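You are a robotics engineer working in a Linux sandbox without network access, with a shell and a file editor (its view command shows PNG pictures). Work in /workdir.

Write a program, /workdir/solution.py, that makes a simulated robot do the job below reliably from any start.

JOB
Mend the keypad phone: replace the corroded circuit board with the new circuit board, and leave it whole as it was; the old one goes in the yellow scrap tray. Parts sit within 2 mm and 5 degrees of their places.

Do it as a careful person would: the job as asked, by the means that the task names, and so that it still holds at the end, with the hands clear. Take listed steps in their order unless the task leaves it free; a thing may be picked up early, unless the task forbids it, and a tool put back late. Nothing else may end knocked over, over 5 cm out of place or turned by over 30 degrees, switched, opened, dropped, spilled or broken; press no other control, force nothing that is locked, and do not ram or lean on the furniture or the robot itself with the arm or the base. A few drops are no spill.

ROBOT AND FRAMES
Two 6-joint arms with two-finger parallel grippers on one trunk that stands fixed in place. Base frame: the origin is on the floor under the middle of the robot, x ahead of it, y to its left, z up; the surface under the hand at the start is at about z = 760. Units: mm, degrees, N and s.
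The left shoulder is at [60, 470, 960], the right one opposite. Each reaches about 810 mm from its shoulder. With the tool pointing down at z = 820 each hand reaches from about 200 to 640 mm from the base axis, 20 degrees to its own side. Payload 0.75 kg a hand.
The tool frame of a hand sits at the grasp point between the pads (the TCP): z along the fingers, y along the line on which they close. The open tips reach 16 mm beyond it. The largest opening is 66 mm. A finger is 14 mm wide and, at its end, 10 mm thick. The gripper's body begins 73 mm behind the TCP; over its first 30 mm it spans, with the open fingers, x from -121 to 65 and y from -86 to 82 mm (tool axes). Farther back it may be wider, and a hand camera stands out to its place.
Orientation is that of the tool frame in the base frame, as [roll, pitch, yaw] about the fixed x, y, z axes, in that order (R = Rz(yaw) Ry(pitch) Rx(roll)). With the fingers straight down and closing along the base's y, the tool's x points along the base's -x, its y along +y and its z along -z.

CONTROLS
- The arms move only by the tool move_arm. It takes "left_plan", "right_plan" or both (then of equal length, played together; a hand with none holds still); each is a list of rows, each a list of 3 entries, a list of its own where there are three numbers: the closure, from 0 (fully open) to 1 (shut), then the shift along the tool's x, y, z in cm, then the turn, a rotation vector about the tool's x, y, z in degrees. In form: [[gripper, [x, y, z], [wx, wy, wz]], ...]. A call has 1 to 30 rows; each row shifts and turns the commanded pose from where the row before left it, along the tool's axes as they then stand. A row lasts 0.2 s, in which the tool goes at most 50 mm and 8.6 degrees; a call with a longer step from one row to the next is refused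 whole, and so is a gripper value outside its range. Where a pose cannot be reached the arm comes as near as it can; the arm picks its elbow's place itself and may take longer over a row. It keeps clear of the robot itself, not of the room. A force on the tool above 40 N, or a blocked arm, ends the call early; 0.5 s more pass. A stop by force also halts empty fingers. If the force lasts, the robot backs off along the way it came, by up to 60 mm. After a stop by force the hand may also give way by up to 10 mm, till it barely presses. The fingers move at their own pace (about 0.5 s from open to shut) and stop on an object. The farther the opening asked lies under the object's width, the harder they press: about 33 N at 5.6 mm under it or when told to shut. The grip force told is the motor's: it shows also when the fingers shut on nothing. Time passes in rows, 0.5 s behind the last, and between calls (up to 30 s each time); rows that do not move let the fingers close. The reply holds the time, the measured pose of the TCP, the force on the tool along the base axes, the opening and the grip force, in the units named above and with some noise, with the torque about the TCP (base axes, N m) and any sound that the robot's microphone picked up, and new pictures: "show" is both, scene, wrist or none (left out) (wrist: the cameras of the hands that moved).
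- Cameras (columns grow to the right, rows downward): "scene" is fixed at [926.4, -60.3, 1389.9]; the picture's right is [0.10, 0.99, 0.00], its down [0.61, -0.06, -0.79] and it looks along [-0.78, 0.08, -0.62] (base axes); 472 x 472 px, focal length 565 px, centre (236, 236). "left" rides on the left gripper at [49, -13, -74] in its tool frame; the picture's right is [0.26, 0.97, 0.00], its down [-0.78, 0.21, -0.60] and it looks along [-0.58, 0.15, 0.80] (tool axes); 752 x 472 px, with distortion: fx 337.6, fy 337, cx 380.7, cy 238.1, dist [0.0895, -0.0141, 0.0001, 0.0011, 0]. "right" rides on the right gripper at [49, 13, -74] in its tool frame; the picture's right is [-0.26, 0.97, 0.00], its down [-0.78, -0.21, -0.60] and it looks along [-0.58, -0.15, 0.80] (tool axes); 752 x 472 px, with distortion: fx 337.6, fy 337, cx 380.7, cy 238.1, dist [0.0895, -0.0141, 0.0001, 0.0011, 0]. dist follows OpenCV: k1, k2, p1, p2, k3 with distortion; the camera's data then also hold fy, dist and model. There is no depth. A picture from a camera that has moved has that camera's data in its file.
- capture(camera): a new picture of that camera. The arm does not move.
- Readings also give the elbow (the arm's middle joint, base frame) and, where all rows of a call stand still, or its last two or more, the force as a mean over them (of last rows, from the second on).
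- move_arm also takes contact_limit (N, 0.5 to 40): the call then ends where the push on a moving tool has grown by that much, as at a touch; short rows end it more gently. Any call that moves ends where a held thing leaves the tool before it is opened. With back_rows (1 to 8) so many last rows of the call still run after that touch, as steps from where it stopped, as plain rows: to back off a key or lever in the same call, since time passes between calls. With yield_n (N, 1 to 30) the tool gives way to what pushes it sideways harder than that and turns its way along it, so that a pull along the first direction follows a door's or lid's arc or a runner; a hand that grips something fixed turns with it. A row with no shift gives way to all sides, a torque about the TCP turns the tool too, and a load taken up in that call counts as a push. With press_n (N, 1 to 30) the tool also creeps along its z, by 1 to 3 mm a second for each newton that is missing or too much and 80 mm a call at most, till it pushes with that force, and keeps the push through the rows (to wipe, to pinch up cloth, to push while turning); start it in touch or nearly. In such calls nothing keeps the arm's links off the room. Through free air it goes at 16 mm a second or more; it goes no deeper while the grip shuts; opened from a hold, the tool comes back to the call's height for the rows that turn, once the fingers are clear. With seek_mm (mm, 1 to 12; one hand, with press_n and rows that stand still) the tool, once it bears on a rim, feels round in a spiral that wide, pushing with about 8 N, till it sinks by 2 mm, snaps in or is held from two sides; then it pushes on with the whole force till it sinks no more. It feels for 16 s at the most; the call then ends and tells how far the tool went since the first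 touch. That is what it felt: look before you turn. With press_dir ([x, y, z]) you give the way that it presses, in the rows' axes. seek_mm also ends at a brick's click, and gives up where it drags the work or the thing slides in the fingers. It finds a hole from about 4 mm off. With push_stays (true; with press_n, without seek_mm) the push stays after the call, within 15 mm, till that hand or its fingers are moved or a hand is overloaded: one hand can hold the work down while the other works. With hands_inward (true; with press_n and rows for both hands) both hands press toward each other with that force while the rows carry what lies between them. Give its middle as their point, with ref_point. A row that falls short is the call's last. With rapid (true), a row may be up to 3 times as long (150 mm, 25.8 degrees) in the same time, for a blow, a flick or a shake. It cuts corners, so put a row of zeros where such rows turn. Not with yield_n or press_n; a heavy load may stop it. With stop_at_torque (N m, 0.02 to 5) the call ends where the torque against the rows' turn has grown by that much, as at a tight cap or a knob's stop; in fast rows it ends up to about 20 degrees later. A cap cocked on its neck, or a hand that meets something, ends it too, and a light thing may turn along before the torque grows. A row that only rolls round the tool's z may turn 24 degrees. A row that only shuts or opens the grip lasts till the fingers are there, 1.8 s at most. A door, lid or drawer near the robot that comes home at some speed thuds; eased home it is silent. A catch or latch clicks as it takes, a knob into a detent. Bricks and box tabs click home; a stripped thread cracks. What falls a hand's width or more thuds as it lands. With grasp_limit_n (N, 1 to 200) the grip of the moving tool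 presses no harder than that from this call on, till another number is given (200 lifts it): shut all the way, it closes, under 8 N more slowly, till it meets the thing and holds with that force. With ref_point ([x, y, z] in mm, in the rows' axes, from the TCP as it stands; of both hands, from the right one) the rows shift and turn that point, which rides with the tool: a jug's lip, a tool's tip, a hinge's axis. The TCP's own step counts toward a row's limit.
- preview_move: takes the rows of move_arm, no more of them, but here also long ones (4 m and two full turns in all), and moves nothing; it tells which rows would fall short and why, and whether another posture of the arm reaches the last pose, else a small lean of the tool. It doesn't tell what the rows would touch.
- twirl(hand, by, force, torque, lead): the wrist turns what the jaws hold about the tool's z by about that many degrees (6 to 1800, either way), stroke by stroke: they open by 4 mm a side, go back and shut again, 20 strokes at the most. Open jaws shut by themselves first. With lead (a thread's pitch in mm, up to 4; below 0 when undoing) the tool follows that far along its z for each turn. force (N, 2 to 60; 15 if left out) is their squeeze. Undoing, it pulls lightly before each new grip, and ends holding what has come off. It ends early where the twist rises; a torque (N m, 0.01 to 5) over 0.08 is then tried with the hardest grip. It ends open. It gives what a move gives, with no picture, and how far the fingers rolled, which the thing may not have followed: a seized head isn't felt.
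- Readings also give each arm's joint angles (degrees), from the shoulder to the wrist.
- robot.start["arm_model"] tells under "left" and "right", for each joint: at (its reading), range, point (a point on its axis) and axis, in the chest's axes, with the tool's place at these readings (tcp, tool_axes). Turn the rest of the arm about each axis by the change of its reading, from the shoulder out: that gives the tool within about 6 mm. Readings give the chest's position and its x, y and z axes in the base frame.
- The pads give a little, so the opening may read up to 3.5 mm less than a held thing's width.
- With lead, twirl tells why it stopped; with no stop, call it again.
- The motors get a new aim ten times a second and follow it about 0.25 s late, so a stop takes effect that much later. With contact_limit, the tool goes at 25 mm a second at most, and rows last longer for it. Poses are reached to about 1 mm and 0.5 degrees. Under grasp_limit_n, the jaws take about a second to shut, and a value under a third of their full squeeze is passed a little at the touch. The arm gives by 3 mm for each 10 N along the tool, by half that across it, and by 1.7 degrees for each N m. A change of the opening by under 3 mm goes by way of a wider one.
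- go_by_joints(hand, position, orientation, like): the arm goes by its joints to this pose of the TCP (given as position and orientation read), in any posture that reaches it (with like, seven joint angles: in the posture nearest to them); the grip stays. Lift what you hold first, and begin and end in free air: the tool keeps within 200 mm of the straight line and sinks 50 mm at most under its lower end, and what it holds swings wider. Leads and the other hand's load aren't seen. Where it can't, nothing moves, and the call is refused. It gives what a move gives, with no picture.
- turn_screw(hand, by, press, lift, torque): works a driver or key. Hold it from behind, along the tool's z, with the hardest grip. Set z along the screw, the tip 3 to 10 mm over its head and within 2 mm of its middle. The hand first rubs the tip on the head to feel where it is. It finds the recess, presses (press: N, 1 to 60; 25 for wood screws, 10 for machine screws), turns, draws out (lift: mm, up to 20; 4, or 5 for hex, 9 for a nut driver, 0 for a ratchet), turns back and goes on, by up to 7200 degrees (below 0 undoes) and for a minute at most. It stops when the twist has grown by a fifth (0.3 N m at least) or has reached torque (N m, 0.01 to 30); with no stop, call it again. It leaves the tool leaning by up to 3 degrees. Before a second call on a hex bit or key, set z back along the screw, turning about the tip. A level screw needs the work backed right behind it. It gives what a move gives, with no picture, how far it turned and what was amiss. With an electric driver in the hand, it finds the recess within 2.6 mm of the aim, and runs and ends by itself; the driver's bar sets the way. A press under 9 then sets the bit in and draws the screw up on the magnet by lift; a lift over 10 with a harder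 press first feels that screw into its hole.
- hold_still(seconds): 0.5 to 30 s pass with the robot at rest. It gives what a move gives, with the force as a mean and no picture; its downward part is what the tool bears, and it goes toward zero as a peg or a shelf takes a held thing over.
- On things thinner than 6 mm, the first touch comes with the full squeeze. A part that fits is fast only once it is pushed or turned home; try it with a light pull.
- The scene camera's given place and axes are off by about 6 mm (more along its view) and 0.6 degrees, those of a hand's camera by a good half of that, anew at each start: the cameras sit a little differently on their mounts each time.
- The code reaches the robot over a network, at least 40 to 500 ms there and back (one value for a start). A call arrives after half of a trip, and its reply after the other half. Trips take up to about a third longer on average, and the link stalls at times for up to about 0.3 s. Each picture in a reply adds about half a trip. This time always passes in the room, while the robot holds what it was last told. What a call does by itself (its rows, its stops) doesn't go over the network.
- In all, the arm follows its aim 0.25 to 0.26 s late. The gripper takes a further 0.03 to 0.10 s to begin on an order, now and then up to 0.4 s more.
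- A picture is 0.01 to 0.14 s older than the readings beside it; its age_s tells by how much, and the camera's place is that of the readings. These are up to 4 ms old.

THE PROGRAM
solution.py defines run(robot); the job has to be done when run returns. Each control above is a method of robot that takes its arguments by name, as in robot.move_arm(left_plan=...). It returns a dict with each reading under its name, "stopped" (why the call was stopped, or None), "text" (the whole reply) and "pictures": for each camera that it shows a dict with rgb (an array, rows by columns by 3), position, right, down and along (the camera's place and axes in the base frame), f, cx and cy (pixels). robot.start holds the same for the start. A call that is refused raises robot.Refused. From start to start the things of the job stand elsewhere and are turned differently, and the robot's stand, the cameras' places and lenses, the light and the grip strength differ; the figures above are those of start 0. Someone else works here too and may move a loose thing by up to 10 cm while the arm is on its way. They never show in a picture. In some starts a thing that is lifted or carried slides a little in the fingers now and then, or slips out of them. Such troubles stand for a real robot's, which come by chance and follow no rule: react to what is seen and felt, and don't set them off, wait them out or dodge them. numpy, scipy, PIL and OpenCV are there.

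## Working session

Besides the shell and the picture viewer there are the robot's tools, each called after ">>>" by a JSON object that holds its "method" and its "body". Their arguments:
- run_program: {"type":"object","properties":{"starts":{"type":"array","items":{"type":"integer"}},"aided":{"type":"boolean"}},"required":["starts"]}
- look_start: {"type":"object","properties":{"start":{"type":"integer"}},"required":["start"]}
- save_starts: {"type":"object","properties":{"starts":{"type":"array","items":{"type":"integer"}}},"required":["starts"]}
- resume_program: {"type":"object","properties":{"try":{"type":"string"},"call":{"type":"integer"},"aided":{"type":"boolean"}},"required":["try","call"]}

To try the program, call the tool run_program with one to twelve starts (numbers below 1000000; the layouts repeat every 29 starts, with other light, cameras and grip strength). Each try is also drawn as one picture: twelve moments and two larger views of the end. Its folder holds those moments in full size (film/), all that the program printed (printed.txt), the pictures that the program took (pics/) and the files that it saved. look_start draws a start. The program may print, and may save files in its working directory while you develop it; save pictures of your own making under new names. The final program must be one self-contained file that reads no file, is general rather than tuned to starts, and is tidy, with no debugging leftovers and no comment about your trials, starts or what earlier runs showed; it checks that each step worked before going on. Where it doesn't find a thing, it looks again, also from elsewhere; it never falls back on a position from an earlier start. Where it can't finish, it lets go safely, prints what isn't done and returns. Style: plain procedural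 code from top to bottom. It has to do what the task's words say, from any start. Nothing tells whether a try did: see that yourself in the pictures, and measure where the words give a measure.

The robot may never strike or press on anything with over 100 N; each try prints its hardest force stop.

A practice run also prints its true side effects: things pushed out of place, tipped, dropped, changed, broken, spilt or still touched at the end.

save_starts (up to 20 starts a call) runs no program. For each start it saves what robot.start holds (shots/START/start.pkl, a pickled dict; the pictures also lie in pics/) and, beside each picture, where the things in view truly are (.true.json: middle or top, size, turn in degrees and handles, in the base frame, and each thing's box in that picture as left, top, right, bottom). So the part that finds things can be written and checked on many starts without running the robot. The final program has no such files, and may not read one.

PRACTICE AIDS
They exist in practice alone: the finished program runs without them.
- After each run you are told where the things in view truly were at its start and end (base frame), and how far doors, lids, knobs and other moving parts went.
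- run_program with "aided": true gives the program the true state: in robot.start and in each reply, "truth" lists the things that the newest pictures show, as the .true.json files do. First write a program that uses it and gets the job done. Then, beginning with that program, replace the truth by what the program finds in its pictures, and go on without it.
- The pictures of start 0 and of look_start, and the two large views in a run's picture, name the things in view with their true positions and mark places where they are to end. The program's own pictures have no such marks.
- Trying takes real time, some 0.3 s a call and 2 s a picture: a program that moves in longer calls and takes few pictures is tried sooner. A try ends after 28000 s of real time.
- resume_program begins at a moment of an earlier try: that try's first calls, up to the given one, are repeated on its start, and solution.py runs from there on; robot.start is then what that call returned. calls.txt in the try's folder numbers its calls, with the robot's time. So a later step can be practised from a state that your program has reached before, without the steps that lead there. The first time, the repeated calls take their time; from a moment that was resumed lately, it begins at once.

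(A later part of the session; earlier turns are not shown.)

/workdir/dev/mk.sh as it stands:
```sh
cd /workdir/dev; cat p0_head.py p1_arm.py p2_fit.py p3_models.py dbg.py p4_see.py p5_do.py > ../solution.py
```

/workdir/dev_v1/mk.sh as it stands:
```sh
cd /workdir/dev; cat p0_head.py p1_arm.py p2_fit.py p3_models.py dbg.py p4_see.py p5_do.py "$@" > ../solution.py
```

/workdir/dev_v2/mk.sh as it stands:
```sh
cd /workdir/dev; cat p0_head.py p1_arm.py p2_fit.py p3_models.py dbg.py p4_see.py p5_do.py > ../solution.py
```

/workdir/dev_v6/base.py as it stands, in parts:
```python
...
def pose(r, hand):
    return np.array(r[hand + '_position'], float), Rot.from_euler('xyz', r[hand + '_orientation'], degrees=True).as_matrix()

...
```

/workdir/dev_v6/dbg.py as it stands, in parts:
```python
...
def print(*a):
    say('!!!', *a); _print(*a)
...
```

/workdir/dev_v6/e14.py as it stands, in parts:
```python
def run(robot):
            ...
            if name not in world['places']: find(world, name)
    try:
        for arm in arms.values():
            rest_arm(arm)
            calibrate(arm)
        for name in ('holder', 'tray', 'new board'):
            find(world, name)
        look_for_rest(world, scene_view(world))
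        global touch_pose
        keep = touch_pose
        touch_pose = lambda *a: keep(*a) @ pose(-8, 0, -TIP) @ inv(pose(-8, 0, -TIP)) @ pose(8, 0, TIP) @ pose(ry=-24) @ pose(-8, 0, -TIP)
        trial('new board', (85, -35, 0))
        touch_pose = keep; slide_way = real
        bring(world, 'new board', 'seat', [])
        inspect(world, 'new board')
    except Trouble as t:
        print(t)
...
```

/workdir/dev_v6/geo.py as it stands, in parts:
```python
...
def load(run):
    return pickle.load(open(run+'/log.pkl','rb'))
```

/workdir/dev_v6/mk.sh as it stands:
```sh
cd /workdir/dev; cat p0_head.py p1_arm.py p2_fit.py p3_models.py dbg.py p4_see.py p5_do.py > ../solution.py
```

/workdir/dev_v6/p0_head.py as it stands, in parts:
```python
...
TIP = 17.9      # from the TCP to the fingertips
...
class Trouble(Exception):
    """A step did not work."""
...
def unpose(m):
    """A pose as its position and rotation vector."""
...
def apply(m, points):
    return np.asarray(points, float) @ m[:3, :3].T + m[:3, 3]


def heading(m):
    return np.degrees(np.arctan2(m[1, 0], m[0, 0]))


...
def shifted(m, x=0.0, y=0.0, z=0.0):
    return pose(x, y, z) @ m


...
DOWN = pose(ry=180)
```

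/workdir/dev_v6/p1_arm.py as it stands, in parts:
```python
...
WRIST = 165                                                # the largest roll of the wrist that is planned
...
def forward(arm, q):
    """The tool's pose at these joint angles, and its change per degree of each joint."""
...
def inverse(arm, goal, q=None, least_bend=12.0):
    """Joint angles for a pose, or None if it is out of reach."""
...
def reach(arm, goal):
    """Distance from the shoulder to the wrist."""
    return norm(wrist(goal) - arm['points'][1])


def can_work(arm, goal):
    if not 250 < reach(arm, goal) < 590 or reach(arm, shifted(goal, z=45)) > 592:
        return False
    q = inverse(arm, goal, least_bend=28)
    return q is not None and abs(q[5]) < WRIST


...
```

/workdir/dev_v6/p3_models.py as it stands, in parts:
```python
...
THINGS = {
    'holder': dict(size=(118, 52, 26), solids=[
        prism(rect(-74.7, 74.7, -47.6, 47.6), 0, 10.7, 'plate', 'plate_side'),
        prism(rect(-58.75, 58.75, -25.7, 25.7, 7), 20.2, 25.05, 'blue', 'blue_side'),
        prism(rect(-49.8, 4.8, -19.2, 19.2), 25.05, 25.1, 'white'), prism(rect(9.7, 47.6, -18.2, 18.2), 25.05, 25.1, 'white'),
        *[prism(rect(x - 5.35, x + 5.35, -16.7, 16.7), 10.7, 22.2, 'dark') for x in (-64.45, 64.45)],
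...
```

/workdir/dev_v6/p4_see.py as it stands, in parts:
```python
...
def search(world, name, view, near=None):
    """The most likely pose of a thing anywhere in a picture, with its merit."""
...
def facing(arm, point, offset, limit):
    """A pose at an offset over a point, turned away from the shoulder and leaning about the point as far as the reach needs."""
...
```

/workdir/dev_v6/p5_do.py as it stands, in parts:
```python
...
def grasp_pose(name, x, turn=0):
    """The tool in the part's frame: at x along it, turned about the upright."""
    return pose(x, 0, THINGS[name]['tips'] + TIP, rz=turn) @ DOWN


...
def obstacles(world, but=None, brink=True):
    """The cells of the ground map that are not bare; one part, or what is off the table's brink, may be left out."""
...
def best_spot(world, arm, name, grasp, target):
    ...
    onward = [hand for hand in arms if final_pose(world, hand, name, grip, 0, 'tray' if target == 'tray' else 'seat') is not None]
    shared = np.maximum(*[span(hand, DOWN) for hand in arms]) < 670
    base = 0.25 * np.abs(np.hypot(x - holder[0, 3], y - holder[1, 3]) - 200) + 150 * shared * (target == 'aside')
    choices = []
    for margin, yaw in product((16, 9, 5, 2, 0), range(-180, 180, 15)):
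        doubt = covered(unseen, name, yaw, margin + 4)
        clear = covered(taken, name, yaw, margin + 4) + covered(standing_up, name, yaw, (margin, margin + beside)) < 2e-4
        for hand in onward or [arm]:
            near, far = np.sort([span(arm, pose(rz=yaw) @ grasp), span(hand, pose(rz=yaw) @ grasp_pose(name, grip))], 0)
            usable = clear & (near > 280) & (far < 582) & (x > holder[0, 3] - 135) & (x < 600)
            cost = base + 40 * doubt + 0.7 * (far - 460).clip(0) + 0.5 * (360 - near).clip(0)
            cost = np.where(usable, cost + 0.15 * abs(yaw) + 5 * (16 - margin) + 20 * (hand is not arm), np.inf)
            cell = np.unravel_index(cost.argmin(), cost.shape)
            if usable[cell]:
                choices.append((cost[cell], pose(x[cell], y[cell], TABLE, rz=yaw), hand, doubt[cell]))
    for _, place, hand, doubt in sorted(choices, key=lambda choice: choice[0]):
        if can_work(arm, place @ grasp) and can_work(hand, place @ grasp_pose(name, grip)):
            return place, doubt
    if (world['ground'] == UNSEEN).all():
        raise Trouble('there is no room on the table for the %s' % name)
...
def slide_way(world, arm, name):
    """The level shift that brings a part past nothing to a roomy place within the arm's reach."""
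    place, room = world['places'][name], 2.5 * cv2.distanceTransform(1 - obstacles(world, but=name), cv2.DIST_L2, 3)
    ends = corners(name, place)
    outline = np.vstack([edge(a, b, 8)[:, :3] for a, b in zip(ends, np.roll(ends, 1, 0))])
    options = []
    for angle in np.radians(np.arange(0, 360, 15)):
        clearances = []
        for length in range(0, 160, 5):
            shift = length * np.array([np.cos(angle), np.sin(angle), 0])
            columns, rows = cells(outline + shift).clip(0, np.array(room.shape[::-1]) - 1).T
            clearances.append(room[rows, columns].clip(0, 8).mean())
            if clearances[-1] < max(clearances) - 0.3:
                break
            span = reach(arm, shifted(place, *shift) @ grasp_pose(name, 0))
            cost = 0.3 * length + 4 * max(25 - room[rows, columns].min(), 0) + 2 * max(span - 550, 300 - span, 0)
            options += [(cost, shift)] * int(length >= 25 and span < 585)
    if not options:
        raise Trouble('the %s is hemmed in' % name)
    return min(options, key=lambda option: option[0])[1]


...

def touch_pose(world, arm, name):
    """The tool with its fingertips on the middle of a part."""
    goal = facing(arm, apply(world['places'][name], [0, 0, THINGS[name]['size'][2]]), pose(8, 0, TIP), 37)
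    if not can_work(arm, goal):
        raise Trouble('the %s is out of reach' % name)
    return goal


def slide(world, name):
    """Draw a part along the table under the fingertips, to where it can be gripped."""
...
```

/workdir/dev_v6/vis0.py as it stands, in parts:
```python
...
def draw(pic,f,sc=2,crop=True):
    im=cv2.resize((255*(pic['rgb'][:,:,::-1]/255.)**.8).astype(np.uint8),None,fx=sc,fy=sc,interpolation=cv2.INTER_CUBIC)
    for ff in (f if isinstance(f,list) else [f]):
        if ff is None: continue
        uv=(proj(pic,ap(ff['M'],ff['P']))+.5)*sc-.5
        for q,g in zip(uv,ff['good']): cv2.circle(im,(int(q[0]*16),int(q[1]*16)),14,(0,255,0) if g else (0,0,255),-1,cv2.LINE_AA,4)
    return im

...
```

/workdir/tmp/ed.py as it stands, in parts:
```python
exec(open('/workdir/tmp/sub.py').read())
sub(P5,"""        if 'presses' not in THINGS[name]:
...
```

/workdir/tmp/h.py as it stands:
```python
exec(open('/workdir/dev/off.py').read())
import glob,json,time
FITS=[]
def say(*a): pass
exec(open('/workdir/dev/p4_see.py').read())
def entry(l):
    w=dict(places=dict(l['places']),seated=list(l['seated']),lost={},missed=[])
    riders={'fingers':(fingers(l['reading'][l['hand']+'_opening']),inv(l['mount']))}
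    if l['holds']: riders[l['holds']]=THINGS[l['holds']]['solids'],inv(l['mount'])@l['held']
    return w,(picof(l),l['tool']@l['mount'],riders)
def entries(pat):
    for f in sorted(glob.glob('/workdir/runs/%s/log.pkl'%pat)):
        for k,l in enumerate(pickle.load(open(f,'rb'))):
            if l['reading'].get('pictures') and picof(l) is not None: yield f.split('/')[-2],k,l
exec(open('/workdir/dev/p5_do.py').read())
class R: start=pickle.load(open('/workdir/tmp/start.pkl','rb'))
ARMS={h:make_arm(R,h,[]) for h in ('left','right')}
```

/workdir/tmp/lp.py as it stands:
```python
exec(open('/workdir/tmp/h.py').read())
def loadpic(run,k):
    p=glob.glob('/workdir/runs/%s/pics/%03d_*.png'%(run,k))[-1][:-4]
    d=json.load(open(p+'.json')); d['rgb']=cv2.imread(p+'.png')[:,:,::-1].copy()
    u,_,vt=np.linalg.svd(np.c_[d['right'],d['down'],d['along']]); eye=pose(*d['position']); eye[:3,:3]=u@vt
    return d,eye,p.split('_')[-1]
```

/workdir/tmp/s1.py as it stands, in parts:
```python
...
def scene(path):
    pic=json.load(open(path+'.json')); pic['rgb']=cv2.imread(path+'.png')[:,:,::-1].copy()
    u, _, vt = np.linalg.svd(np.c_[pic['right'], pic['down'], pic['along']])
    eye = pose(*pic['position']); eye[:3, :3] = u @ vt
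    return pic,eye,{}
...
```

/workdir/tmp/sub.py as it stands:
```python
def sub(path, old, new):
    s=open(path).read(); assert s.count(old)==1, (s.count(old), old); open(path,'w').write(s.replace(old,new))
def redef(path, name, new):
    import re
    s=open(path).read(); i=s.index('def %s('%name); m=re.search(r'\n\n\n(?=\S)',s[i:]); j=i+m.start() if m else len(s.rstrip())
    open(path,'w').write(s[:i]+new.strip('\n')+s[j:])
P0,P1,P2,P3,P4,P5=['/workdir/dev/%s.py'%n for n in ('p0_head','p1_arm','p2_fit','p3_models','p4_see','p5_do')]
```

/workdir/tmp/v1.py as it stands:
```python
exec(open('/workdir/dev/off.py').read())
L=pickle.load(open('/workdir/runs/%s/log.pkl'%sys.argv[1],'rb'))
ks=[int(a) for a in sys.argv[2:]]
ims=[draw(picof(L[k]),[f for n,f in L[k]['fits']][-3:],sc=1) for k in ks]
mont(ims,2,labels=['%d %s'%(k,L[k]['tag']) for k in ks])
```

```bash
cd /workdir; python - <<'EOF'
exec(open('/workdir/tmp/sub.py').read())
redef(P1,'can_work','''
def leeway(arm, goal):
    """How far the gripper stays ahead of the robot's own stand; turned sideways, it needs more room."""
    return apply(goal, [0, 0, -90])[0] - arm['points'][0, 0] - 145 - min(abs(heading(goal @ DOWN)), 38)


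def can_work(arm, goal):
    if not 250 < reach(arm, goal) < 590 or reach(arm, shifted(goal, z=45)) > 592:
        return False
    q = inverse(arm, goal, least_bend=28)
    return q is not None and abs(q[5]) < WRIST and leeway(arm, forward(arm, q - arm['offset'])[0]) > 0
''')
sub(P5,'''            near, far = np.sort([span(arm, pose(rz=yaw) @ grasp), span(hand, pose(rz=yaw) @ grasp_pose(name, grip))], 0)
            usable = clear & (near > 280) & (far < 582) & (x > holder[0, 3] - 135) & (x < 600)
            cost = base + 40 * doubt + 0.7 * (far - 460).clip(0) + 0.5 * (360 - near).clip(0)
''','''            goals = (arm, pose(rz=yaw) @ grasp), (hand, pose(rz=yaw) @ grasp_pose(name, grip))
            near, far = np.sort([span(*goal) for goal in goals], 0)
            ahead = x + min(leeway(*goal) for goal in goals)
            usable = clear & (near > 280) & (far < 582) & (ahead > 12) & (x > holder[0, 3] - 135) & (x < 600)
            cost = base + 40 * doubt + 0.7 * (far - 460).clip(0) + 0.5 * (360 - near).clip(0) + 1.5 * (40 - ahead).clip(0)
''')
sub(P5,'''            span = reach(arm, shifted(place, *shift) @ grasp_pose(name, 0))
            cost = 0.3 * length + 4 * max(25 - room[rows, columns].min(), 0) + 2 * max(span - 550, 300 - span, 0)
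''','''            goal = shifted(place, *shift) @ grasp_pose(name, 0)
            span, cramped = reach(arm, goal), max(25 - room[rows, columns].min(), 25 - leeway(arm, goal), 0)
            cost = 0.3 * length + 4 * cramped + 2 * max(span - 550, 300 - span, 0)
''')
redef(P5,'touch_pose','''
def touch_pose(world, arm, name):
    """The tool with its fingertips on the middle of a part; close to the robot it leans the other way."""
    point, offset = apply(world['places'][name], [0, 0, THINGS[name]['size'][2]]), pose(8, 0, TIP)
    for goal in [facing(arm, point, offset, 37)] + [pose(*point, ry=lean) @ offset @ DOWN for lean in (0, 12, 24)]:
        if can_work(arm, goal):
            return goal
    raise Trouble('the %s is out of reach' % name)
''')
EOF
sh dev/mk.sh; python - <<'EOF'
exec(open('/workdir/tmp/h.py').read())
import json
a=ARMS['left']
for yaw in (0,30,60,90): print(yaw,[x for x in range(180,270,4) if can_work(a,pose(x,100,776,rz=yaw)@DOWN)][:1])
print(apply(pose(300,0,760,ry=12)@pose(8,0,TIP)@DOWN,[0,0,-90]))
P=[]
for s in range(29):
    t=json.load(open(glob.glob('/workdir/shots/%d/pics/*scene.true.json'%s)[0]))
    t=t if isinstance(t,list) else t.get('things',t)
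    d={e['name']:e for e in t} if isinstance(t,list) else t
    P.append((s,[round(v) for v in d['keypad phone holder']['middle'][:2]],[round(v) for v in d['new circuit board']['middle'][:2]] if 'new circuit board' in d else None))
print(P)
EOF
```

```text
0 [208]
30 [236]
60 [244]
90 [244]
[330.26   0.   863.88]Traceback (most recent call last):
  File "<stdin>", line 11, in <module>
KeyError: 'middle'
```

>>> {"method": "run_program", "body": {"starts": [89,105]}}

```text
start 89: the program ran to its end; ended at 1826 s after 380 calls; force stops 0; side effects: none; picture: runs/043_start89/film.png
truly, at the start (base frame, mm): new circuit board middle [318.0, 139.0, 763.0], turned -88.0 degrees; inner frame middle [350.0, 50.0, 792.0], turned -90.0 degrees; blue back cover middle [350.0, 50.0, 798.0], turned -90.0 degrees; yellow scrap tray top [350.0, -115.0, 764.0], turned -90.0 degrees; board rest middle [350.0, 195.0, 765.0], turned -90.0 degrees; yellow scrap tray middle [350.0, -115.0, 771.0], turned -90.0 degrees; keypad phone holder middle [350.0, 50.0, 774.0], turned -90.0 degrees; charging plug middle [423.0, -280.0, 763.0], turned -90.0 degrees; charging cable middle [391.0, -363.0, 763.0]; phone with a flat battery middle [550.0, -210.0, 764.0], turned 90.0 degrees; spare battery middle [565.0, -140.0, 763.0], turned -90.0 degrees; spare battery middle [565.0, -75.0, 763.0], turned -90.0 degrees; spare battery middle [565.0, -10.0, 763.0], turned -90.0 degrees
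truly, at the end (base frame, mm): new circuit board middle [318.0, 139.0, 763.0], turned -88.0 degrees; keypad phone battery middle [334.0, 50.0, 797.0], turned -90.0 degrees; inner frame middle [350.0, 50.0, 792.0], turned -90.0 degrees; blue back cover middle [350.0, 49.0, 804.0], turned -13.0 degrees; yellow scrap tray top [350.0, -115.0, 764.0], turned -90.0 degrees; charging cable middle [391.0, -363.0, 763.0]; charging plug middle [423.0, -280.0, 763.0], turned -90.0 degrees; board rest middle [350.0, 195.0, 765.0], turned -90.0 degrees; yellow scrap tray middle [350.0, -115.0, 771.0], turned -90.0 degrees; bench charger middle [490.0, -510.0, 777.0], turned -90.0 degrees; keypad phone holder middle [350.0, 50.0, 774.0], turned -90.0 degrees; phone with a flat battery middle [550.0, -210.0, 764.0], turned 90.0 degrees; warming plate key middle [610.0, -440.0, 788.0], slid to -0.0 (shut 0.0, open 2.0); screen warming plate middle [680.0, -370.0, 797.0], turned -90.0 degrees
truly, parts that move: warming plate key slides from 0 (shut) to 2 (open) mm: -0 at the start, -0 to -0 on the way, -0 at the end
the cover has slipped
the cover has slipped
the cover is not where it was
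the holder is not where it was
the holder is not found
the holder is not found
the holder is not found
the holder is not found
the holder is not found
the holder is not found
the holder is not found
the holder is not found
the holder is not found
the holder is not found
the holder is not found
the cover could not be moved to its place
Not done: open the phone; put the old board in the tray; fit the new board and close the phone

start 105: the program ran to its end; ended at 319 s after 75 calls; force stops 0; side effects: none; picture: runs/043_start105/film.png
truly, at the start (base frame, mm): new circuit board middle [413.0, 207.0, 769.0], turned 85.0 degrees; inner frame middle [350.0, 50.0, 792.0], turned -90.0 degrees; blue back cover middle [350.0, 50.0, 798.0], turned -90.0 degrees; yellow scrap tray top [350.0, -115.0, 764.0], turned -90.0 degrees; yellow scrap tray middle [350.0, -115.0, 771.0], turned -90.0 degrees; board rest middle [370.0, 245.0, 765.0], turned -107.0 degrees; keypad phone holder middle [350.0, 50.0, 774.0], turned -90.0 degrees; charging plug middle [423.0, -280.0, 763.0], turned -90.0 degrees; spare battery middle [565.0, -140.0, 763.0], turned -90.0 degrees; phone with a flat battery middle [550.0, -210.0, 764.0], turned 90.0 degrees; spare battery middle [565.0, -75.0, 763.0], turned -90.0 degrees; charging cable middle [391.0, -363.0, 763.0]; spare battery middle [565.0, -10.0, 763.0], turned -90.0 degrees
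truly, at the end (base frame, mm): new circuit board middle [413.0, 207.0, 769.0], turned 85.0 degrees; keypad phone battery middle [422.0, 413.0, 764.0], turned -90.0 degrees; inner frame middle [532.0, 403.0, 765.0], turned -90.0 degrees; blue back cover middle [442.0, 322.0, 765.0], turned -105.0 degrees; corroded circuit board middle [350.0, 49.0, 789.0], turned -90.0 degrees; yellow scrap tray top [350.0, -115.0, 764.0], turned -90.0 degrees; board rest middle [370.0, 245.0, 765.0], turned -107.0 degrees; charging cable middle [391.0, -363.0, 763.0]; charging plug middle [423.0, -280.0, 763.0], turned -90.0 degrees; yellow scrap tray middle [350.0, -115.0, 771.0], turned -90.0 degrees; bench charger middle [490.0, -510.0, 777.0], turned -90.0 degrees; keypad phone holder middle [350.0, 49.0, 774.0], turned -90.0 degrees; phone with a flat battery middle [550.0, -210.0, 764.0], turned 90.0 degrees; warming plate key middle [610.0, -440.0, 788.0], slid to -0.0 (shut 0.0, open 2.0); spare battery middle [565.0, -140.0, 763.0], turned -90.0 degrees
truly, parts that move: warming plate key slides from 0 (shut) to 2 (open) mm: -0 at the start, -0 to -0 on the way, -0 at the end; short tweezers leg turns from 0 (shut) to 3 (open) degrees: -0 at the start, -0 to -0 on the way, -0 at the end
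there is no room on the table for the old board
there is no room on the table for the old board
there is no room on the table for the old board
there is no room on the table for the old board
there is no room on the table for the old board
there is no room on the table for the old board
there is no room on the table for the old board
there is no room on the table for the old board
there is no room on the table for the old board
there is no room on the table for the old board
there is no room on the table for the old board
there is no room on the table for the old board
there is no room on the table for the old board
there is no room on the table for the old board
the old board could not be moved to its place
Not done: put the old board in the tray; fit the new board and close the phone
```

```bash
cd /workdir; head -32 runs/043_start89/trace.txt | cut -c1-260; ls runs/043_start89/pics | sed -n 1,40p | tr '\n' ' '
```

```text
mount left [-1.2  1.1 -7.5  0.   0.1 -0.1] [0.1 0.1 0.2]
mount right [-2.1 -1.5 -3.7 -0.  -0.   0.2] [0.  0.2 0.8]
find holder False  hol m0.79 0.61/0.59 [ 343.9   50.2  761.7    0.7   -0.5 -179.8]
  0   24 l survey [ 317.1   95.8 1004.5    0.4    0.3  -55.8] F [-1.  2. -1.] o 65.9   
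find holder [345.4  48.5]  hol m1.21 0.95/0.91 [360.8  68.4 758.3   3.9  -1.4  -7.8]
find tray False  tra m1.17 0.95/0.78 [ 343.  -116.9  756.6   -2.3   -1.6    0.8]
find new board False  new m0.87 0.72/0.55 [309.2 139.9 763.   -2.1  -0.3   1. ]
base left [14.4 28.6  0. ] holder [360.3  68.8 760.    0.    0.   -7.8]
  1   37 l adjust [345.2 115.7 934.9  -4.4  -1.  -52.5] F [ 1. -1.  0.] o 65.9   hol 0.92/0.91 hol 0.92/0.91 [ 0.  -0.1 -0.1  3.7 -2.1 -0.3]
  2   40 l adjust [339.9  99.8 869.1   0.1   0.  -56.6] F [-2.  2.  0.] o 65.9   hol 0.91/0.91 hol 0.91/0.91 [ 0.2 -0.6  0.9  3.5 -2.9 -0.2]
  3   45 l survey [ 277.9  186.2 1002.6   -0.1   -0.6  -56.6] F [ 0. -1.  0.] o 65.9   
find new board [309.2 139.9]  new m1.12 0.91/0.70 [329.7 155.5 760.1  -1.6   0.9  -6. ]
PLAN cover aside left 0 0 table 4.4 short 0.0
  4   57 l survey [405.7 313.9 997.4  -0.4   0.3 -28.7] F [0. 1. 0.] o 65.9   res m1.07 0.89/0.64 
  5   65 l look   [-38.9   3.4  83.1   0.1   0.    0.1] F [0. 0. 0.] o 65.9   hol 0.87/0.86 cover moved 0 slope 0.0
  6   68 l take24 [-0.4 -4.2 21.   0.5 -0.2 -0.2] F [0. 0. 0.] o 65.9   hol 0.79/0.86 
  7   70 l take9  [ 1.3 -0.5 10.7  0.1  0.   0. ] F [-1.  2. -1.] o 65.9   hol 0.79/0.85 
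  8   72 l take0  [ 0.2  0.9 -2.5  0.2  0.1  0. ] F [ 0.  2. -1.] o 65.9   hol 0.81/0.82 
  9   74 l take0  [ 0.4  0.5 -2.3  0.2  0.1  0. ] F [ 0.  0. -1.] o 65.9   hol 0.81/0.82 
 10   76 l take0  [ 0.6  0.  -0.8  0.   0.   0. ] F [ 1. -1.  1.] o 65.9   hol 0.81/0.81 
 11   77 l grip   [360.8  69.3 812.3   0.1   0.   -7.8] F [ 2. -1.  1.] o 52.7   
    heard: pop 80
 12   80 l lift   [360.1  69.8 828.2   0.1   0.1  -7.8] F [ 0. -1.  0.] o 52.7   cov 0.91/0.71 [ 0.9  0.1 -1.1  0.2  0.   0.1]
spot [447.5 300. ] -14.999999999999998
!!! the cover has slipped
!!! the cover has slipped
 13   96 l lower  [-1.2 -1.8 40.9 -0.4  0.1  0.1] F [ 1. -2.  2.] o 52.7 stopped in row 13   cov 0.49/0.28 cov 0.50/0.28 cov 0.28/0.62 cov 0.35/0.38 cov 0.27/0.62 cov 0.47/0.29 cov 0.49/0.30 cov 0.39/0.57 cov 0.34/0.41 cov 0.38/0.66 
 14   98 l lower  [-1.6 -2.3 41.8 -0.5  0.2  0.1] F [-1.  1.  4.] o 52.7 stopped in row 2 (  
 15   99 l lower  [-1.5 -2.1 41.3 -0.5  0.2  0.1] F [0. 1. 5.] o 52.7 stopped in row 1 (  
PLAN cover aside left 0 0 table 4.4 short 0.6
 16  113 l survey [ 397.3  326.3 1001.4   -0.4   -0.5  -27.8] F [ 2. -2.  1.] o 64.3   
 17  122 l look   [-35.1  14.3  78.1  -5.2  -2.4  -0.5] F [-1.  2. -1.] o 64.3   cov 0.64/0.42 res 0.34/0.06 cover moved 6 slope 6.0
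000_left.json 000_left.png 000_right.json 000_right.png 000_scene.json 000_scene.png 002_left.json 002_left.png 004_left.json 004_left.png 005_left.json 005_left.png 008_right.json 008_right.png 009_right.json 009_right.png 010_right.json 010_right.png 011_scene.json 011_scene.png 012_left.json 012_left.png 014_scene.json 014_scene.png 015_scene.json 015_scene.png 016_left.json 016_left.png 018_left.json 018_left.png 019_left.json 019_left.png 021_scene.json 021_scene.png 022_left.json 022_left.png 024_left.json 024_left.png 026_left.json 026_left.png 
```

```bash
cd /workdir; ls runs/043_start89/pics | grep png | sed -n 20,34p | tr '\n' ' '; cat dev/off.py; python - <<'EOF'
import cv2,numpy as np,glob
fs=sorted(glob.glob('/workdir/runs/043_start89/pics/*left.png'))
fs=[f for f in fs if 31<=int(f.split('/')[-1][:3])<=38]
print(fs)
ims=[cv2.imread(f) for f in fs[-4:]]
cv2.imwrite('/workdir/tmp/a.png',np.vstack([np.hstack(ims[:2]),np.hstack(ims[2:4])]))
EOF
```

```text
026_left.png 027_left.png 028_left.png 030_left.png 031_left.png 034_left.png 035_left.png 037_left.png 047_left.png 049_left.png 051_left.png 052_left.png 055_left.png 056_scene.png 057_left.png import sys, pickle
sys.path.insert(0,'/workdir/dev')
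from mont import mont
from geo import ortho, load
for _f in ('p0_head','p1_arm','p2_fit','p3_models'): exec(open('/workdir/dev/%s.py'%_f).read())
np.set_printoptions(precision=2, suppress=True, linewidth=200)
def draw(pic,fs,sc=2,gamma=.8):
    im=cv2.resize((255*(pic['rgb'][:,:,::-1]/255.)**gamma).astype(np.uint8),None,fx=sc,fy=sc,interpolation=cv2.INTER_CUBIC)
    for f in (fs if isinstance(fs,list) else [fs]):
        if 'dbg' not in f: continue
        uv=(project(pic,apply(f['seen'],f['dbg']['P']))+.5)*sc-.5
        for q,g in zip(uv,f['dbg']['good']): cv2.circle(im,(int(q[0]*16),int(q[1]*16)),14,(0,255,0) if g else (0,0,255),-1,cv2.LINE_AA,4)
    return im
def calib(q,free,views,iters=4,sigma=(5,5,5,3,3,3),reach=(4,3),psig=3.):
    """views: dict(pic,seen,others,fn)"""
    q=dict(q)
    for it in range(iters):
        n=len(free); H=np.eye(n)/psig**2; b=np.zeros(n); fs=[]
        for v in views:
            g=v['fn']; f=fit(v['pic'],g(q),v['seen'],sigma,v.get('others',()),reaches=reach); fs.append(f)
            if 'dbg' not in f: continue
            d=f['dbg']; M=v['seen']=f['seen']; w=d['ok']*np.clip(1-(d['e']/3)**2,0,1)**2
            uv=project(v['pic'],apply(M,d['P'])); e=((d['uv']-uv)*d['nrm']).sum(1)
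            Jp=np.array([((project(v['pic'],apply(M@pose(*x),d['P']))-uv)*d['nrm']).sum(1)*100 for x in .01*np.eye(6)]).T; Jq=[]
            for k in free:
                P=np.vstack([s['edges'] for s in g({**q,k:q[k]+1e-5})])[d['idx'],:3]
                Jq.append(((project(v['pic'],apply(M,P))-uv)*d['nrm']).sum(1)*1e5)
            Jq=np.array(Jq).T; Jq[np.abs(Jq)>100]=0
            Hp=inv((Jp.T*w)@Jp+np.diag(np.array(sigma,float)**-2)); X=(Jq.T*w)@Jp
            H+=(Jq.T*w)@Jq-X@Hp@X.T; b+=(Jq.T*w)@e-X@Hp@((Jp.T*w)@e)
        d=np.linalg.solve(H,b); sd=np.sqrt(np.diag(inv(H)))
        for k,x in zip(free,d): q[k]+=x
    print(', '.join(f'{k}={q[k]:.2f}({s:.2f})' for k,s in zip(free,sd)))
    print('share',np.array([f['share'] for f in fs]),'rms',np.array([np.sqrt((f['dbg']['e'][f['dbg']['good']]**2).mean()) if 'dbg' in f else 0 for f in fs]))
    return q,fs
def picof(l): return l['reading']['pictures'].get(l['hand'])
def hand_of(l): return [(fingers(l['reading'][l['hand']+'_opening']), inv(l['mount']))]
['/workdir/runs/043_start89/pics/031_left.png', '/workdir/runs/043_start89/pics/034_left.png', '/workdir/runs/043_start89/pics/035_left.png', '/workdir/runs/043_start89/pics/037_left.png']
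```

View /workdir/tmp/a.png

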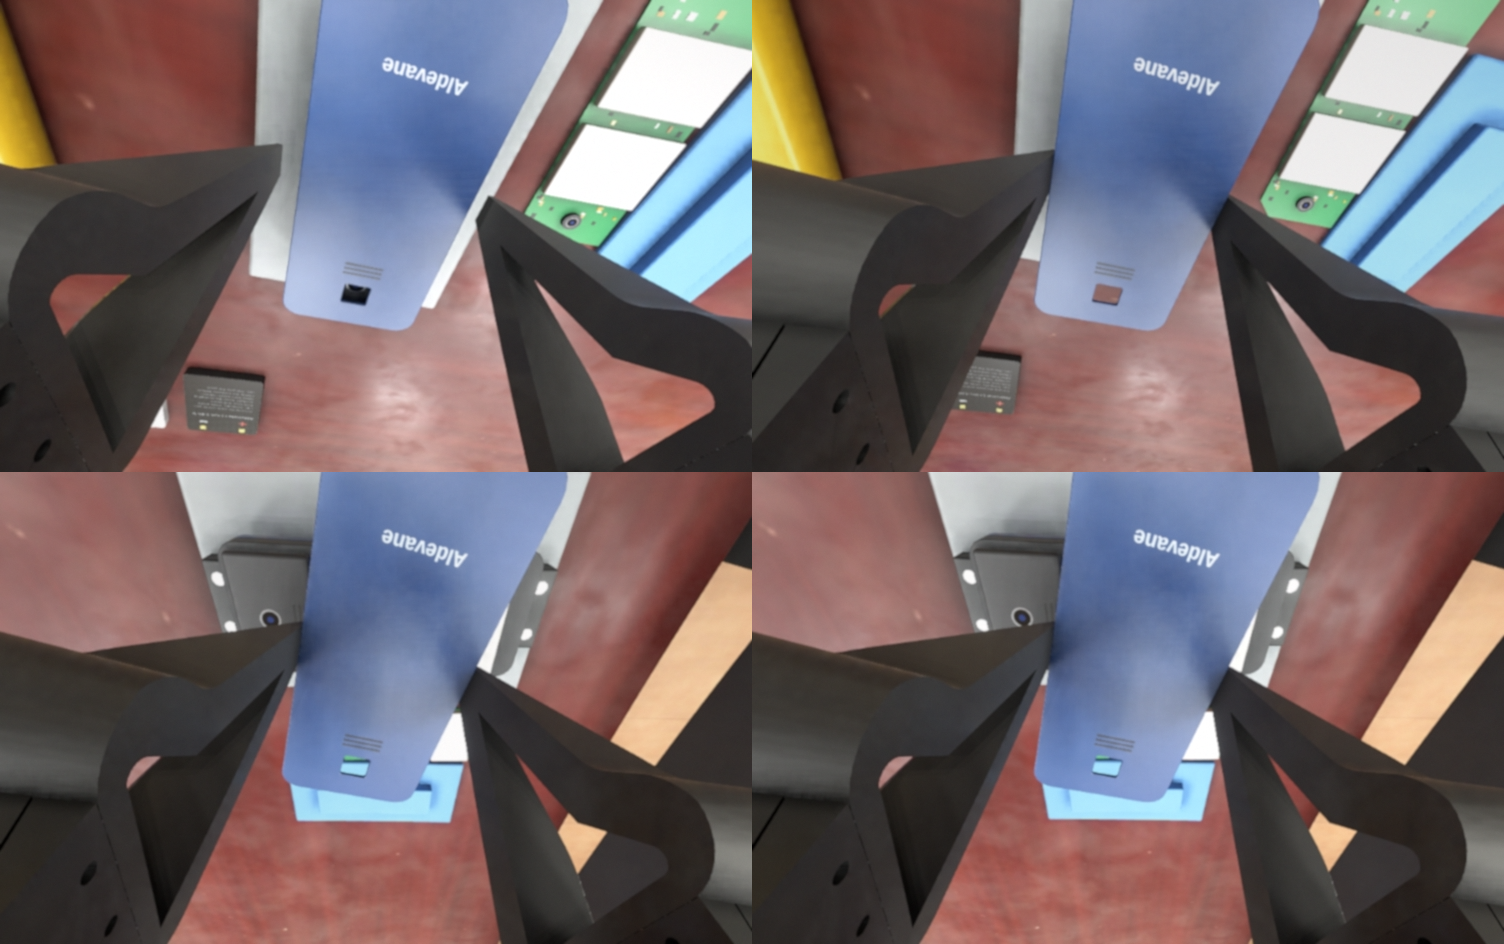

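```bash
cd /workdir; cat > tmp/w1.py <<'EOF'
exec(open('/workdir/tmp/lp.py').read())
L=pickle.load(open('/workdir/runs/043_start89/log.pkl','rb'))
pic,eye,_=loadpic('043_start89',35)
f=L[13]['fits'][0][1]
print(f['score'],len(f['dbg']['good']),unpose(inv(L[12]['fits'][-1][1]['seen'])@f['seen']))
print({k:unpose(v).round() for k,v in L[13]['places'].items()})
im=draw(pic,f,sc=2)
cv2.imwrite('/workdir/tmp/a.png',im[:,300:1350])
EOF
python tmp/w1.py
```

```text
0.48717948717948717 107 [ 0.7   0.06 -0.19  0.02 -0.18  0.01]
{'holder': array([360.,  69., 760.,   0.,   0.,  -8.]), 'tray': array([ 340., -113.,  760.,    0.,    0.,    1.]), 'new board': array([330., 155., 760.,  -2.,   1.,  -6.]), 'rest': array([378.,  11., 760.,   0.,   0.,   3.])}
```

View /workdir/tmp/a.png

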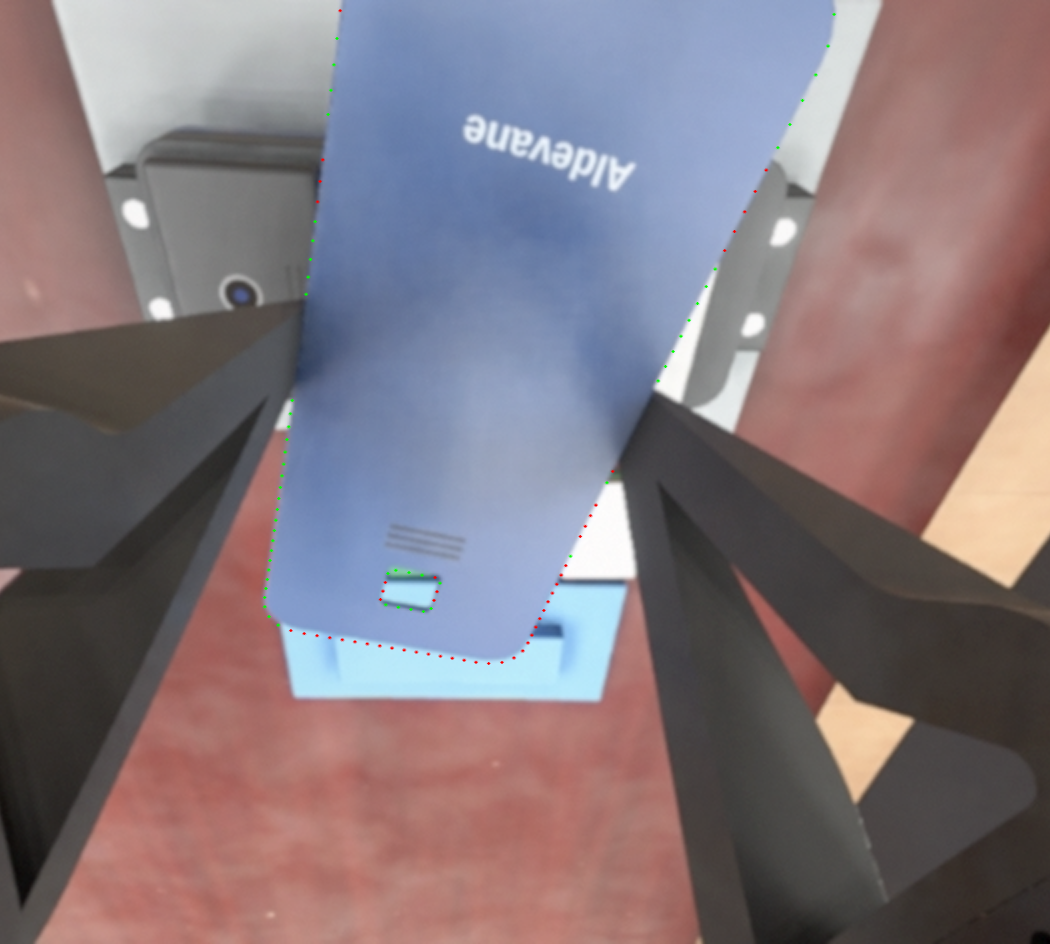

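```bash
cd /workdir; cat > tmp/w2.py <<'EOF'
exec(open('/workdir/tmp/lp.py').read())
L=pickle.load(open('/workdir/runs/043_start89/log.pkl','rb'))
pic,eye,_=loadpic('043_start89',21)
f=[f for n,f in L[4]['fits'] if n=='rest'][0]
print(unpose(f['place']),f['score'],f['alike'])
im=draw(pic,f,sc=3)[450:1150,200:1300]
L=pickle.load(open('/workdir/runs/043_start105/log.pkl','rb'))
l=[l for l in L if 'ground' in l][-1]
g=l['ground']; w=dict(places=L[-1]['places'],ground=g)
m=np.array([[60,60,60],[255,255,255],[0,0,255]],np.uint8)[g]; m[(obstacles(w)>0)&(g!=2)]=(255,0,0)
m=cv2.resize(m[::-1,::-1],None,fx=2,fy=2,interpolation=cv2.INTER_NEAREST)
m=cv2.copyMakeBorder(m,0,0,0,1100-m.shape[1],cv2.BORDER_CONSTANT)
cv2.imwrite('/workdir/tmp/a.png',np.vstack([im,m]))
print({k:unpose(v).round() for k,v in L[-1]['places'].items()})
EOF
python tmp/w2.py; grep -E "PLAN|spot|survey" runs/043_start105/trace.txt | cut -c1-120 | head -24
```

```text
[379.72   9.66 758.45   0.52  -2.64   3.1 ] 0.8876404494382022 0.6439291270240929
{'holder': array([351.,  52., 760.,   0.,   0.,  -1.]), 'tray': array([ 350., -111.,  760.,    0.,    0.,  179.]), 'new board': array([414., 208., 763.,  -2., -24., 173.]), 'rest': array([372., 245., 760.,   0.,  -0., -17.]), 'cover': array([445., 322., 763.,   0.,   0., -15.]), 'battery': array([424., 413., 763.,  -0.,  -0.,   0.]), 'frame': array([535., 402., 763.,  -1.,  -0.,  -0.])}
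PLAN cover aside left 0 0 table 4.8 short 0.0
  2   49 l survey [ 391.   346.3 1000.5   -0.4    0.2  -21.7] F [-1.  1. -2.] o 65.9   
spot [445. 325.] -14.999999999999998
PLAN battery aside left 0 0 table 4.1 short 0.0
 14   97 l survey [ 368.   423.3 1001.6   -0.2    0.3   -9.4] F [-1.  0. -2.] o 63.5   
spot [422.5 415. ] 0.0
PLAN frame aside left 0 0 table 4.2 short 0.0
 27  151 l survey [468.2 423.4 997.8   0.    0.7  -7.3] F [-2.  1. -1.] o 66.0   
spot [537.5 405. ] 0.0
PLAN old board tray left -12 0 table 4.5 short 0.0
PLAN old board tray left -12 0 table 4.5 short 0.0
PLAN old board tray left -12 0 table 4.5 short 0.0
PLAN old board tray left -12 0 table 4.5 short 0.0
PLAN old board tray left -12 0 table 4.5 short 0.0
PLAN old board tray left -12 0 table 4.5 short 0.0
PLAN old board tray left -12 0 table 4.5 short 0.0
PLAN old board tray left -12 0 table 4.5 short 0.0
PLAN old board tray left -12 0 table 4.5 short 0.0
PLAN old board tray left -12 0 table 4.5 short 0.0
PLAN old board tray left -12 0 table 4.5 short 0.0
PLAN old board tray left -12 0 table 4.5 short 0.0
PLAN old board tray left -12 0 table 4.5 short 0.0
PLAN old board tray left -12 0 table 4.5 short 0.0
```

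View /workdir/tmp/a.png

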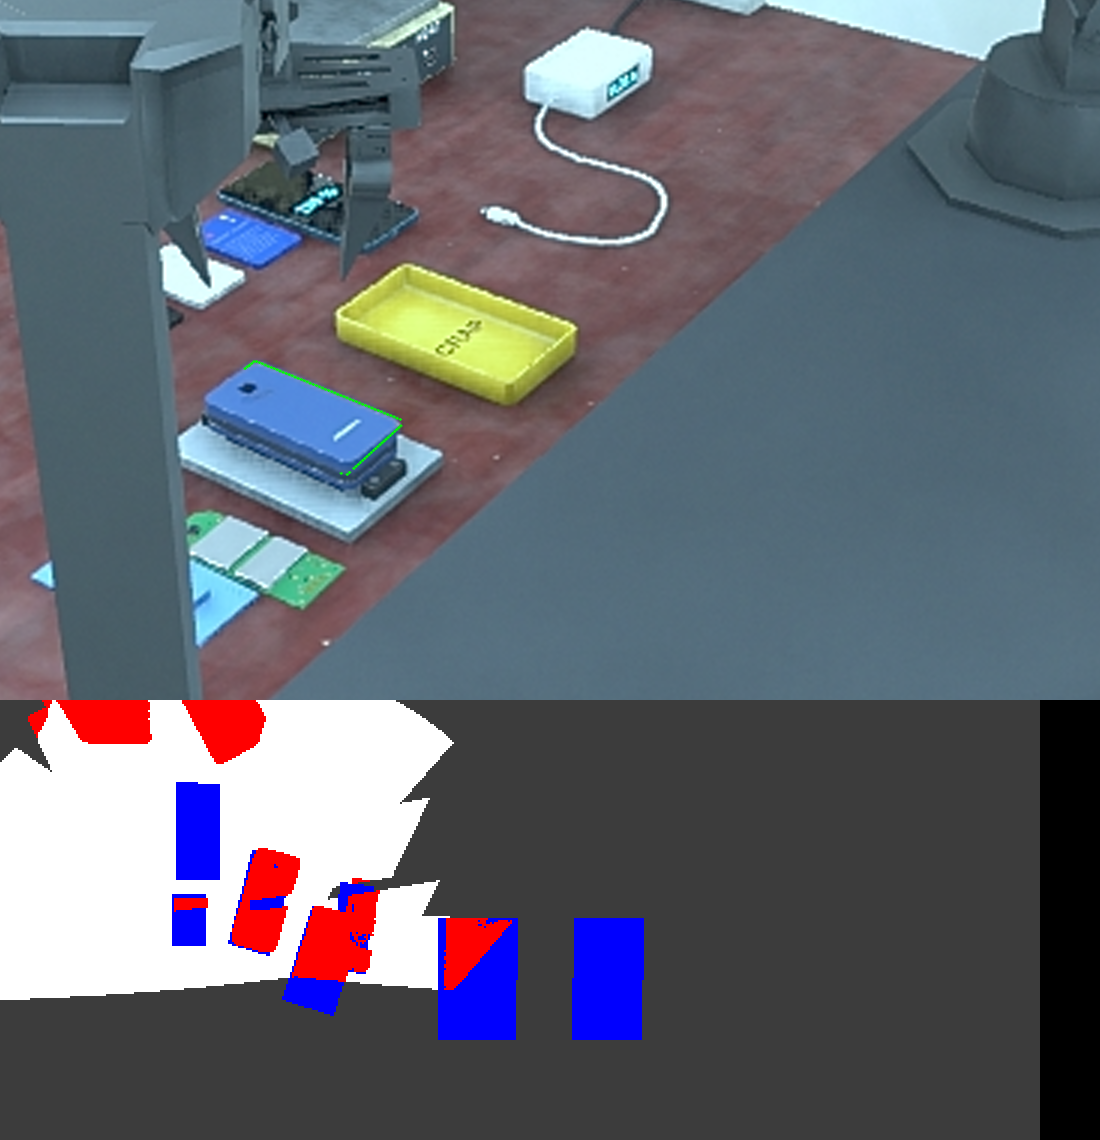

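```bash
cd /workdir; python - <<'EOF'
import glob,re,collections
out=collections.defaultdict(list)
for f in sorted(glob.glob('runs/03[7-9]_*/trace.txt')+glob.glob('runs/041_*/trace.txt')):
    t=open(f).read(); s=int(f.split('start')[1].split('/')[0])
    m=re.search(r'holder \[ *([\d.]+) +(-?[\d.]+)',t)
    h=(round(float(m.group(1))/50)*50,round(float(m.group(2))/50)*50) if m else None
    L=t.split('\n'); seq=[]; on=False
    for l in L:
        if l.startswith('PLAN'):
            on='old board' in l or 'new board' in l
            if on: w=l.split(); seq.append(w[1][0]+w[4][0].upper()+w[5]+('' if w[7]=='direct' else 't'))
        elif l.startswith('spot') and on: seq.append('@%d,%d,%d'%tuple(round(float(x)) for x in re.findall(r'-?[\d.]+',l)[:3]))
    out[s%29].append((s,h,' '.join(seq[:7])))
for k in sorted(out): print(k,' | '.join('%d %s %s'%(s,h or '',q) for s,h,q in out[k]))
EOF
```

```text
0 58  oR-12 nL-12t @275,42,0 nR-20
1 59  oL-12t @248,-55,-90 oR-12 nL-20
2 60  oR-12 oR-12 nL-20 | 89 (350, 50) oL-12t @240,-2,-90 oR12 oR12 nL28t nL-20
3 61  oR-20 nL-20
4 62  oR-12 nL-20 | 91 (350, 50) oL-12t @235,8,90 oR-12 nL-20
5 63  oR-12 nL-12t @332,-15,-90 nR-20
6 64  oR-12 nL-12t nL-12t @320,15,90 nR-20
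7 65  oR-12 nL-20
8 66  oR-12 nL-12t nL-20 nL-12t @522,350,-60 nL-20
9 67  oR-12 nL-12t @325,15,90 nR-20
10 68  oL-12t @238,15,90 oR-12 nL-20 | 97 (350, 50) oR-20 nL20t
11 69  oL-12t @345,-25,-90 oR12 nL-20 | 98 (450, 50) oL-12t @345,22,90 oR-12 nL-20
12 70  oL-12t @242,18,90 oR-12 nL-20 | 99 (350, 50) oR-12 oL-12t @238,5,90 oR-12 nL-20
13 71  oR-12 nL-20 | 100 (350, 0) oR-12 nL-20
14 72  oR-12 nL-12t @335,18,90 nR-20 | 101 (450, -50) oR-12 nL-12t @342,22,90 nR-20
15 73  oL-12t @290,18,90 oR-12 nL-20 nL-12 | 102 (400, 50) oL-12t @292,10,90 oR-12 nL-20
16 45  oL-12t @338,-45,-90 oR12 nL-20 | 74  oL-12t @340,15,90 oR-12 nL-20 nL-20 | 103 (450, 50) oL-12t @335,15,90 oR-12 nL-20
17 75  oR-12 nL-12t @325,15,90 nR-20 | 104 (450, -50) oR-12 nL-12t @328,30,90 nR-20
18 76  oR-12 nL-20 | 105 (350, 50) oL-12t @232,18,90 oR-12 oR-20 oR12 oR20 oR-12
19 77  oL-12t @335,15,90 oR-12 nL-20 nL-20 | 106 (450, 50) oL-12t oL-20t @335,-20,-90 oR12 nL-20 nL-20
20 78  oR-12 nL12t @340,5,90 nR-20
21 79  oR-12 nL-12t @330,15,90 nR-20
22 80  oR-12 nL-12t @368,35,0 nR-20
23 52  oR-12 nL-12t @320,15,90 nR-20 | 81  oR-12 oR-12 nL-12t @340,18,90 nR-20
24 53  oL-12t @235,32,90 oR-12 nL-20 | 82 (350, 50) oR-12 oR20 nL-20 nL-12
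25 54  oL-12t @288,-30,-90 oR12 nL-20 | 83  oL-12t @280,15,90 oR-12 nL-20
26 55  oR-12 nL-20 nL-12 | 84  oR-12 nL-20 nL-12
27 56  oR-12 nL-20
28 57  oR-12 nL-12t @238,-35,-90 nR-20
```

```bash
cd /workdir; sed -n 30,62p runs/043_start89/trace.txt | cut -c1-230; python tmp/v1.py 043_start89 17 19 22 24
```

```text
PLAN cover aside left 0 0 table 4.4 short 0.6
 16  113 l survey [ 397.3  326.3 1001.4   -0.4   -0.5  -27.8] F [ 2. -2.  1.] o 64.3   
 17  122 l look   [-35.1  14.3  78.1  -5.2  -2.4  -0.5] F [-1.  2. -1.] o 64.3   cov 0.64/0.42 res 0.34/0.06 cover moved 6 slope 6.0
 18  126 l take24 [-4.3 -4.9 27.1  0.4  0.5 -0.3] F [ 0.  0. -1.] o 64.3   cov 0.62/0.51 
!!! the cover is not where it was
 19  135 l survey [ 330.2  115.2 1000.7    0.1   -0.1  -56.1] F [ 0. -1.  1.] o 64.3   cov 0.57/0.50 
find cover [361.9  68.8]  cov m0.82 0.72/0.62 [355.7  64.9 798.9   1.7   0.7  69. ]
find cover False  cov m0.88 0.82/0.73 [376.3   9.9 765.3  -2.2   2.9  71.7]
 20  148 l survey [346.4  58.3 998.1   0.3   0.4 -58.2] F [-2.  1. -2.] o 64.3   
find cover [376.3   9.9]  cov m0.66 0.62/0.45 [361.   64.2 803.3  -1.1   4.3  68.3]
 21  155 l survey [ 256.4  118.8 1003.2   -0.2   -0.9  -64.5] F [ 1. -2. -1.] o 64.3   
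find cover [280.   68.8]  cov m0.86 0.70/0.56 [371.5 204.4 763.9   3.2  -1.9 172.9]
 22  164 l survey [ 395.3  112.4 1000.4   -0.1    0.1  -50.3] F [-3.  2. -2.] o 64.3   
find cover [431.9  68.8]  cov m0.74 0.67/0.52 [357.7  70.1 800.7  -4.   -1.1  68.7]
 23  171 l survey [ 324.5  219.5 1001.9   -0.2   -0.5  -48.1] F [1. 0. 0.] o 64.3   
find cover [361.9 178.8]  cov m0.74 0.55/0.67 [363.9 216.5 757.4  -0.8  -1.5 172.4]
 24  181 l survey [324.1  31.1 991.3  -2.9  -5.  -61.8] F [-1.  1.  0.] o 64.3   
find cover [361.9 -41.2]  cov m0.65 0.65/0.32 [366.3  62.6 802.9  -1.1   3.8  68. ]
find cover False  cov m0.75 0.71/0.66 [356.5  31.9 785.7   1.    2.4  75. ]
 25  194 l survey [323.   50.1 997.5   0.3   0.3 -61.1] F [-2.  4. -2.] o 64.3   
find cover [350.   0.]  cov m0.69 0.66/0.40 [361.7  61.4 803.3  -0.1   3.9  68.3]
 26  203 l survey [ 314.6  212.5 1002.3   -0.2   -0.6  -50. ] F [ 0.  0. -1.] o 64.3   
find cover [350. 170.]  cov m0.74 0.54/0.68 [364.1 215.2 760.5   0.9   1.9  -7.6]
 27  215 r unseen [335.8  22.3 924.6   1.2  -1.9  60.7] F [1. 0. 0.] o 65.8   hol 0.29/0.13 hol m0.63 0.53/0.39 
 28  227 r unseen [322.7  -1.1 991.5   3.1  -5.1  60.7] F [2. 4. 1.] o 65.8   hol 0.50/0.43 hol m0.61 0.49/0.43 
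 29  238 r unseen [339.9  30.8 886.1   1.4  -2.4  60.8] F [2. 4. 1.] o 65.8   hol 0.32/0.14 hol m0.61 0.51/0.37 
 30  248 r unseen [326.9   8.8 954.    2.9  -5.2  60.8] F [3. 3. 0.] o 65.8   hol 0.25/0.20 hol m0.60 0.49/0.40 
!!! the holder is not where it was
 31  281 l survey [329.1 116.3 993.6   0.1   0.7 -56.3] F [1. 0. 1.] o 64.3   hol 0.25/0.20 hol m0.60 0.49/0.40 
find holder [360.3  68.8]  hol m0.49 0.49/0.29 [354.6  64.8 759.6   0.3   0.4  -7.9]
find holder False  hol m0.73 0.64/0.34 [349.4  43.9 757.   -1.3  -2.    0.3]
 32  293 l survey [318.9  96.2 997.8  -0.1   0.3 -58.7] F [ 0.  2. -1.] o 64.3   
find holder [346.8  47. ]  hol m0.51 0.49/0.34 [357.7  63.4 760.    0.4   0.6  -7.9]
```

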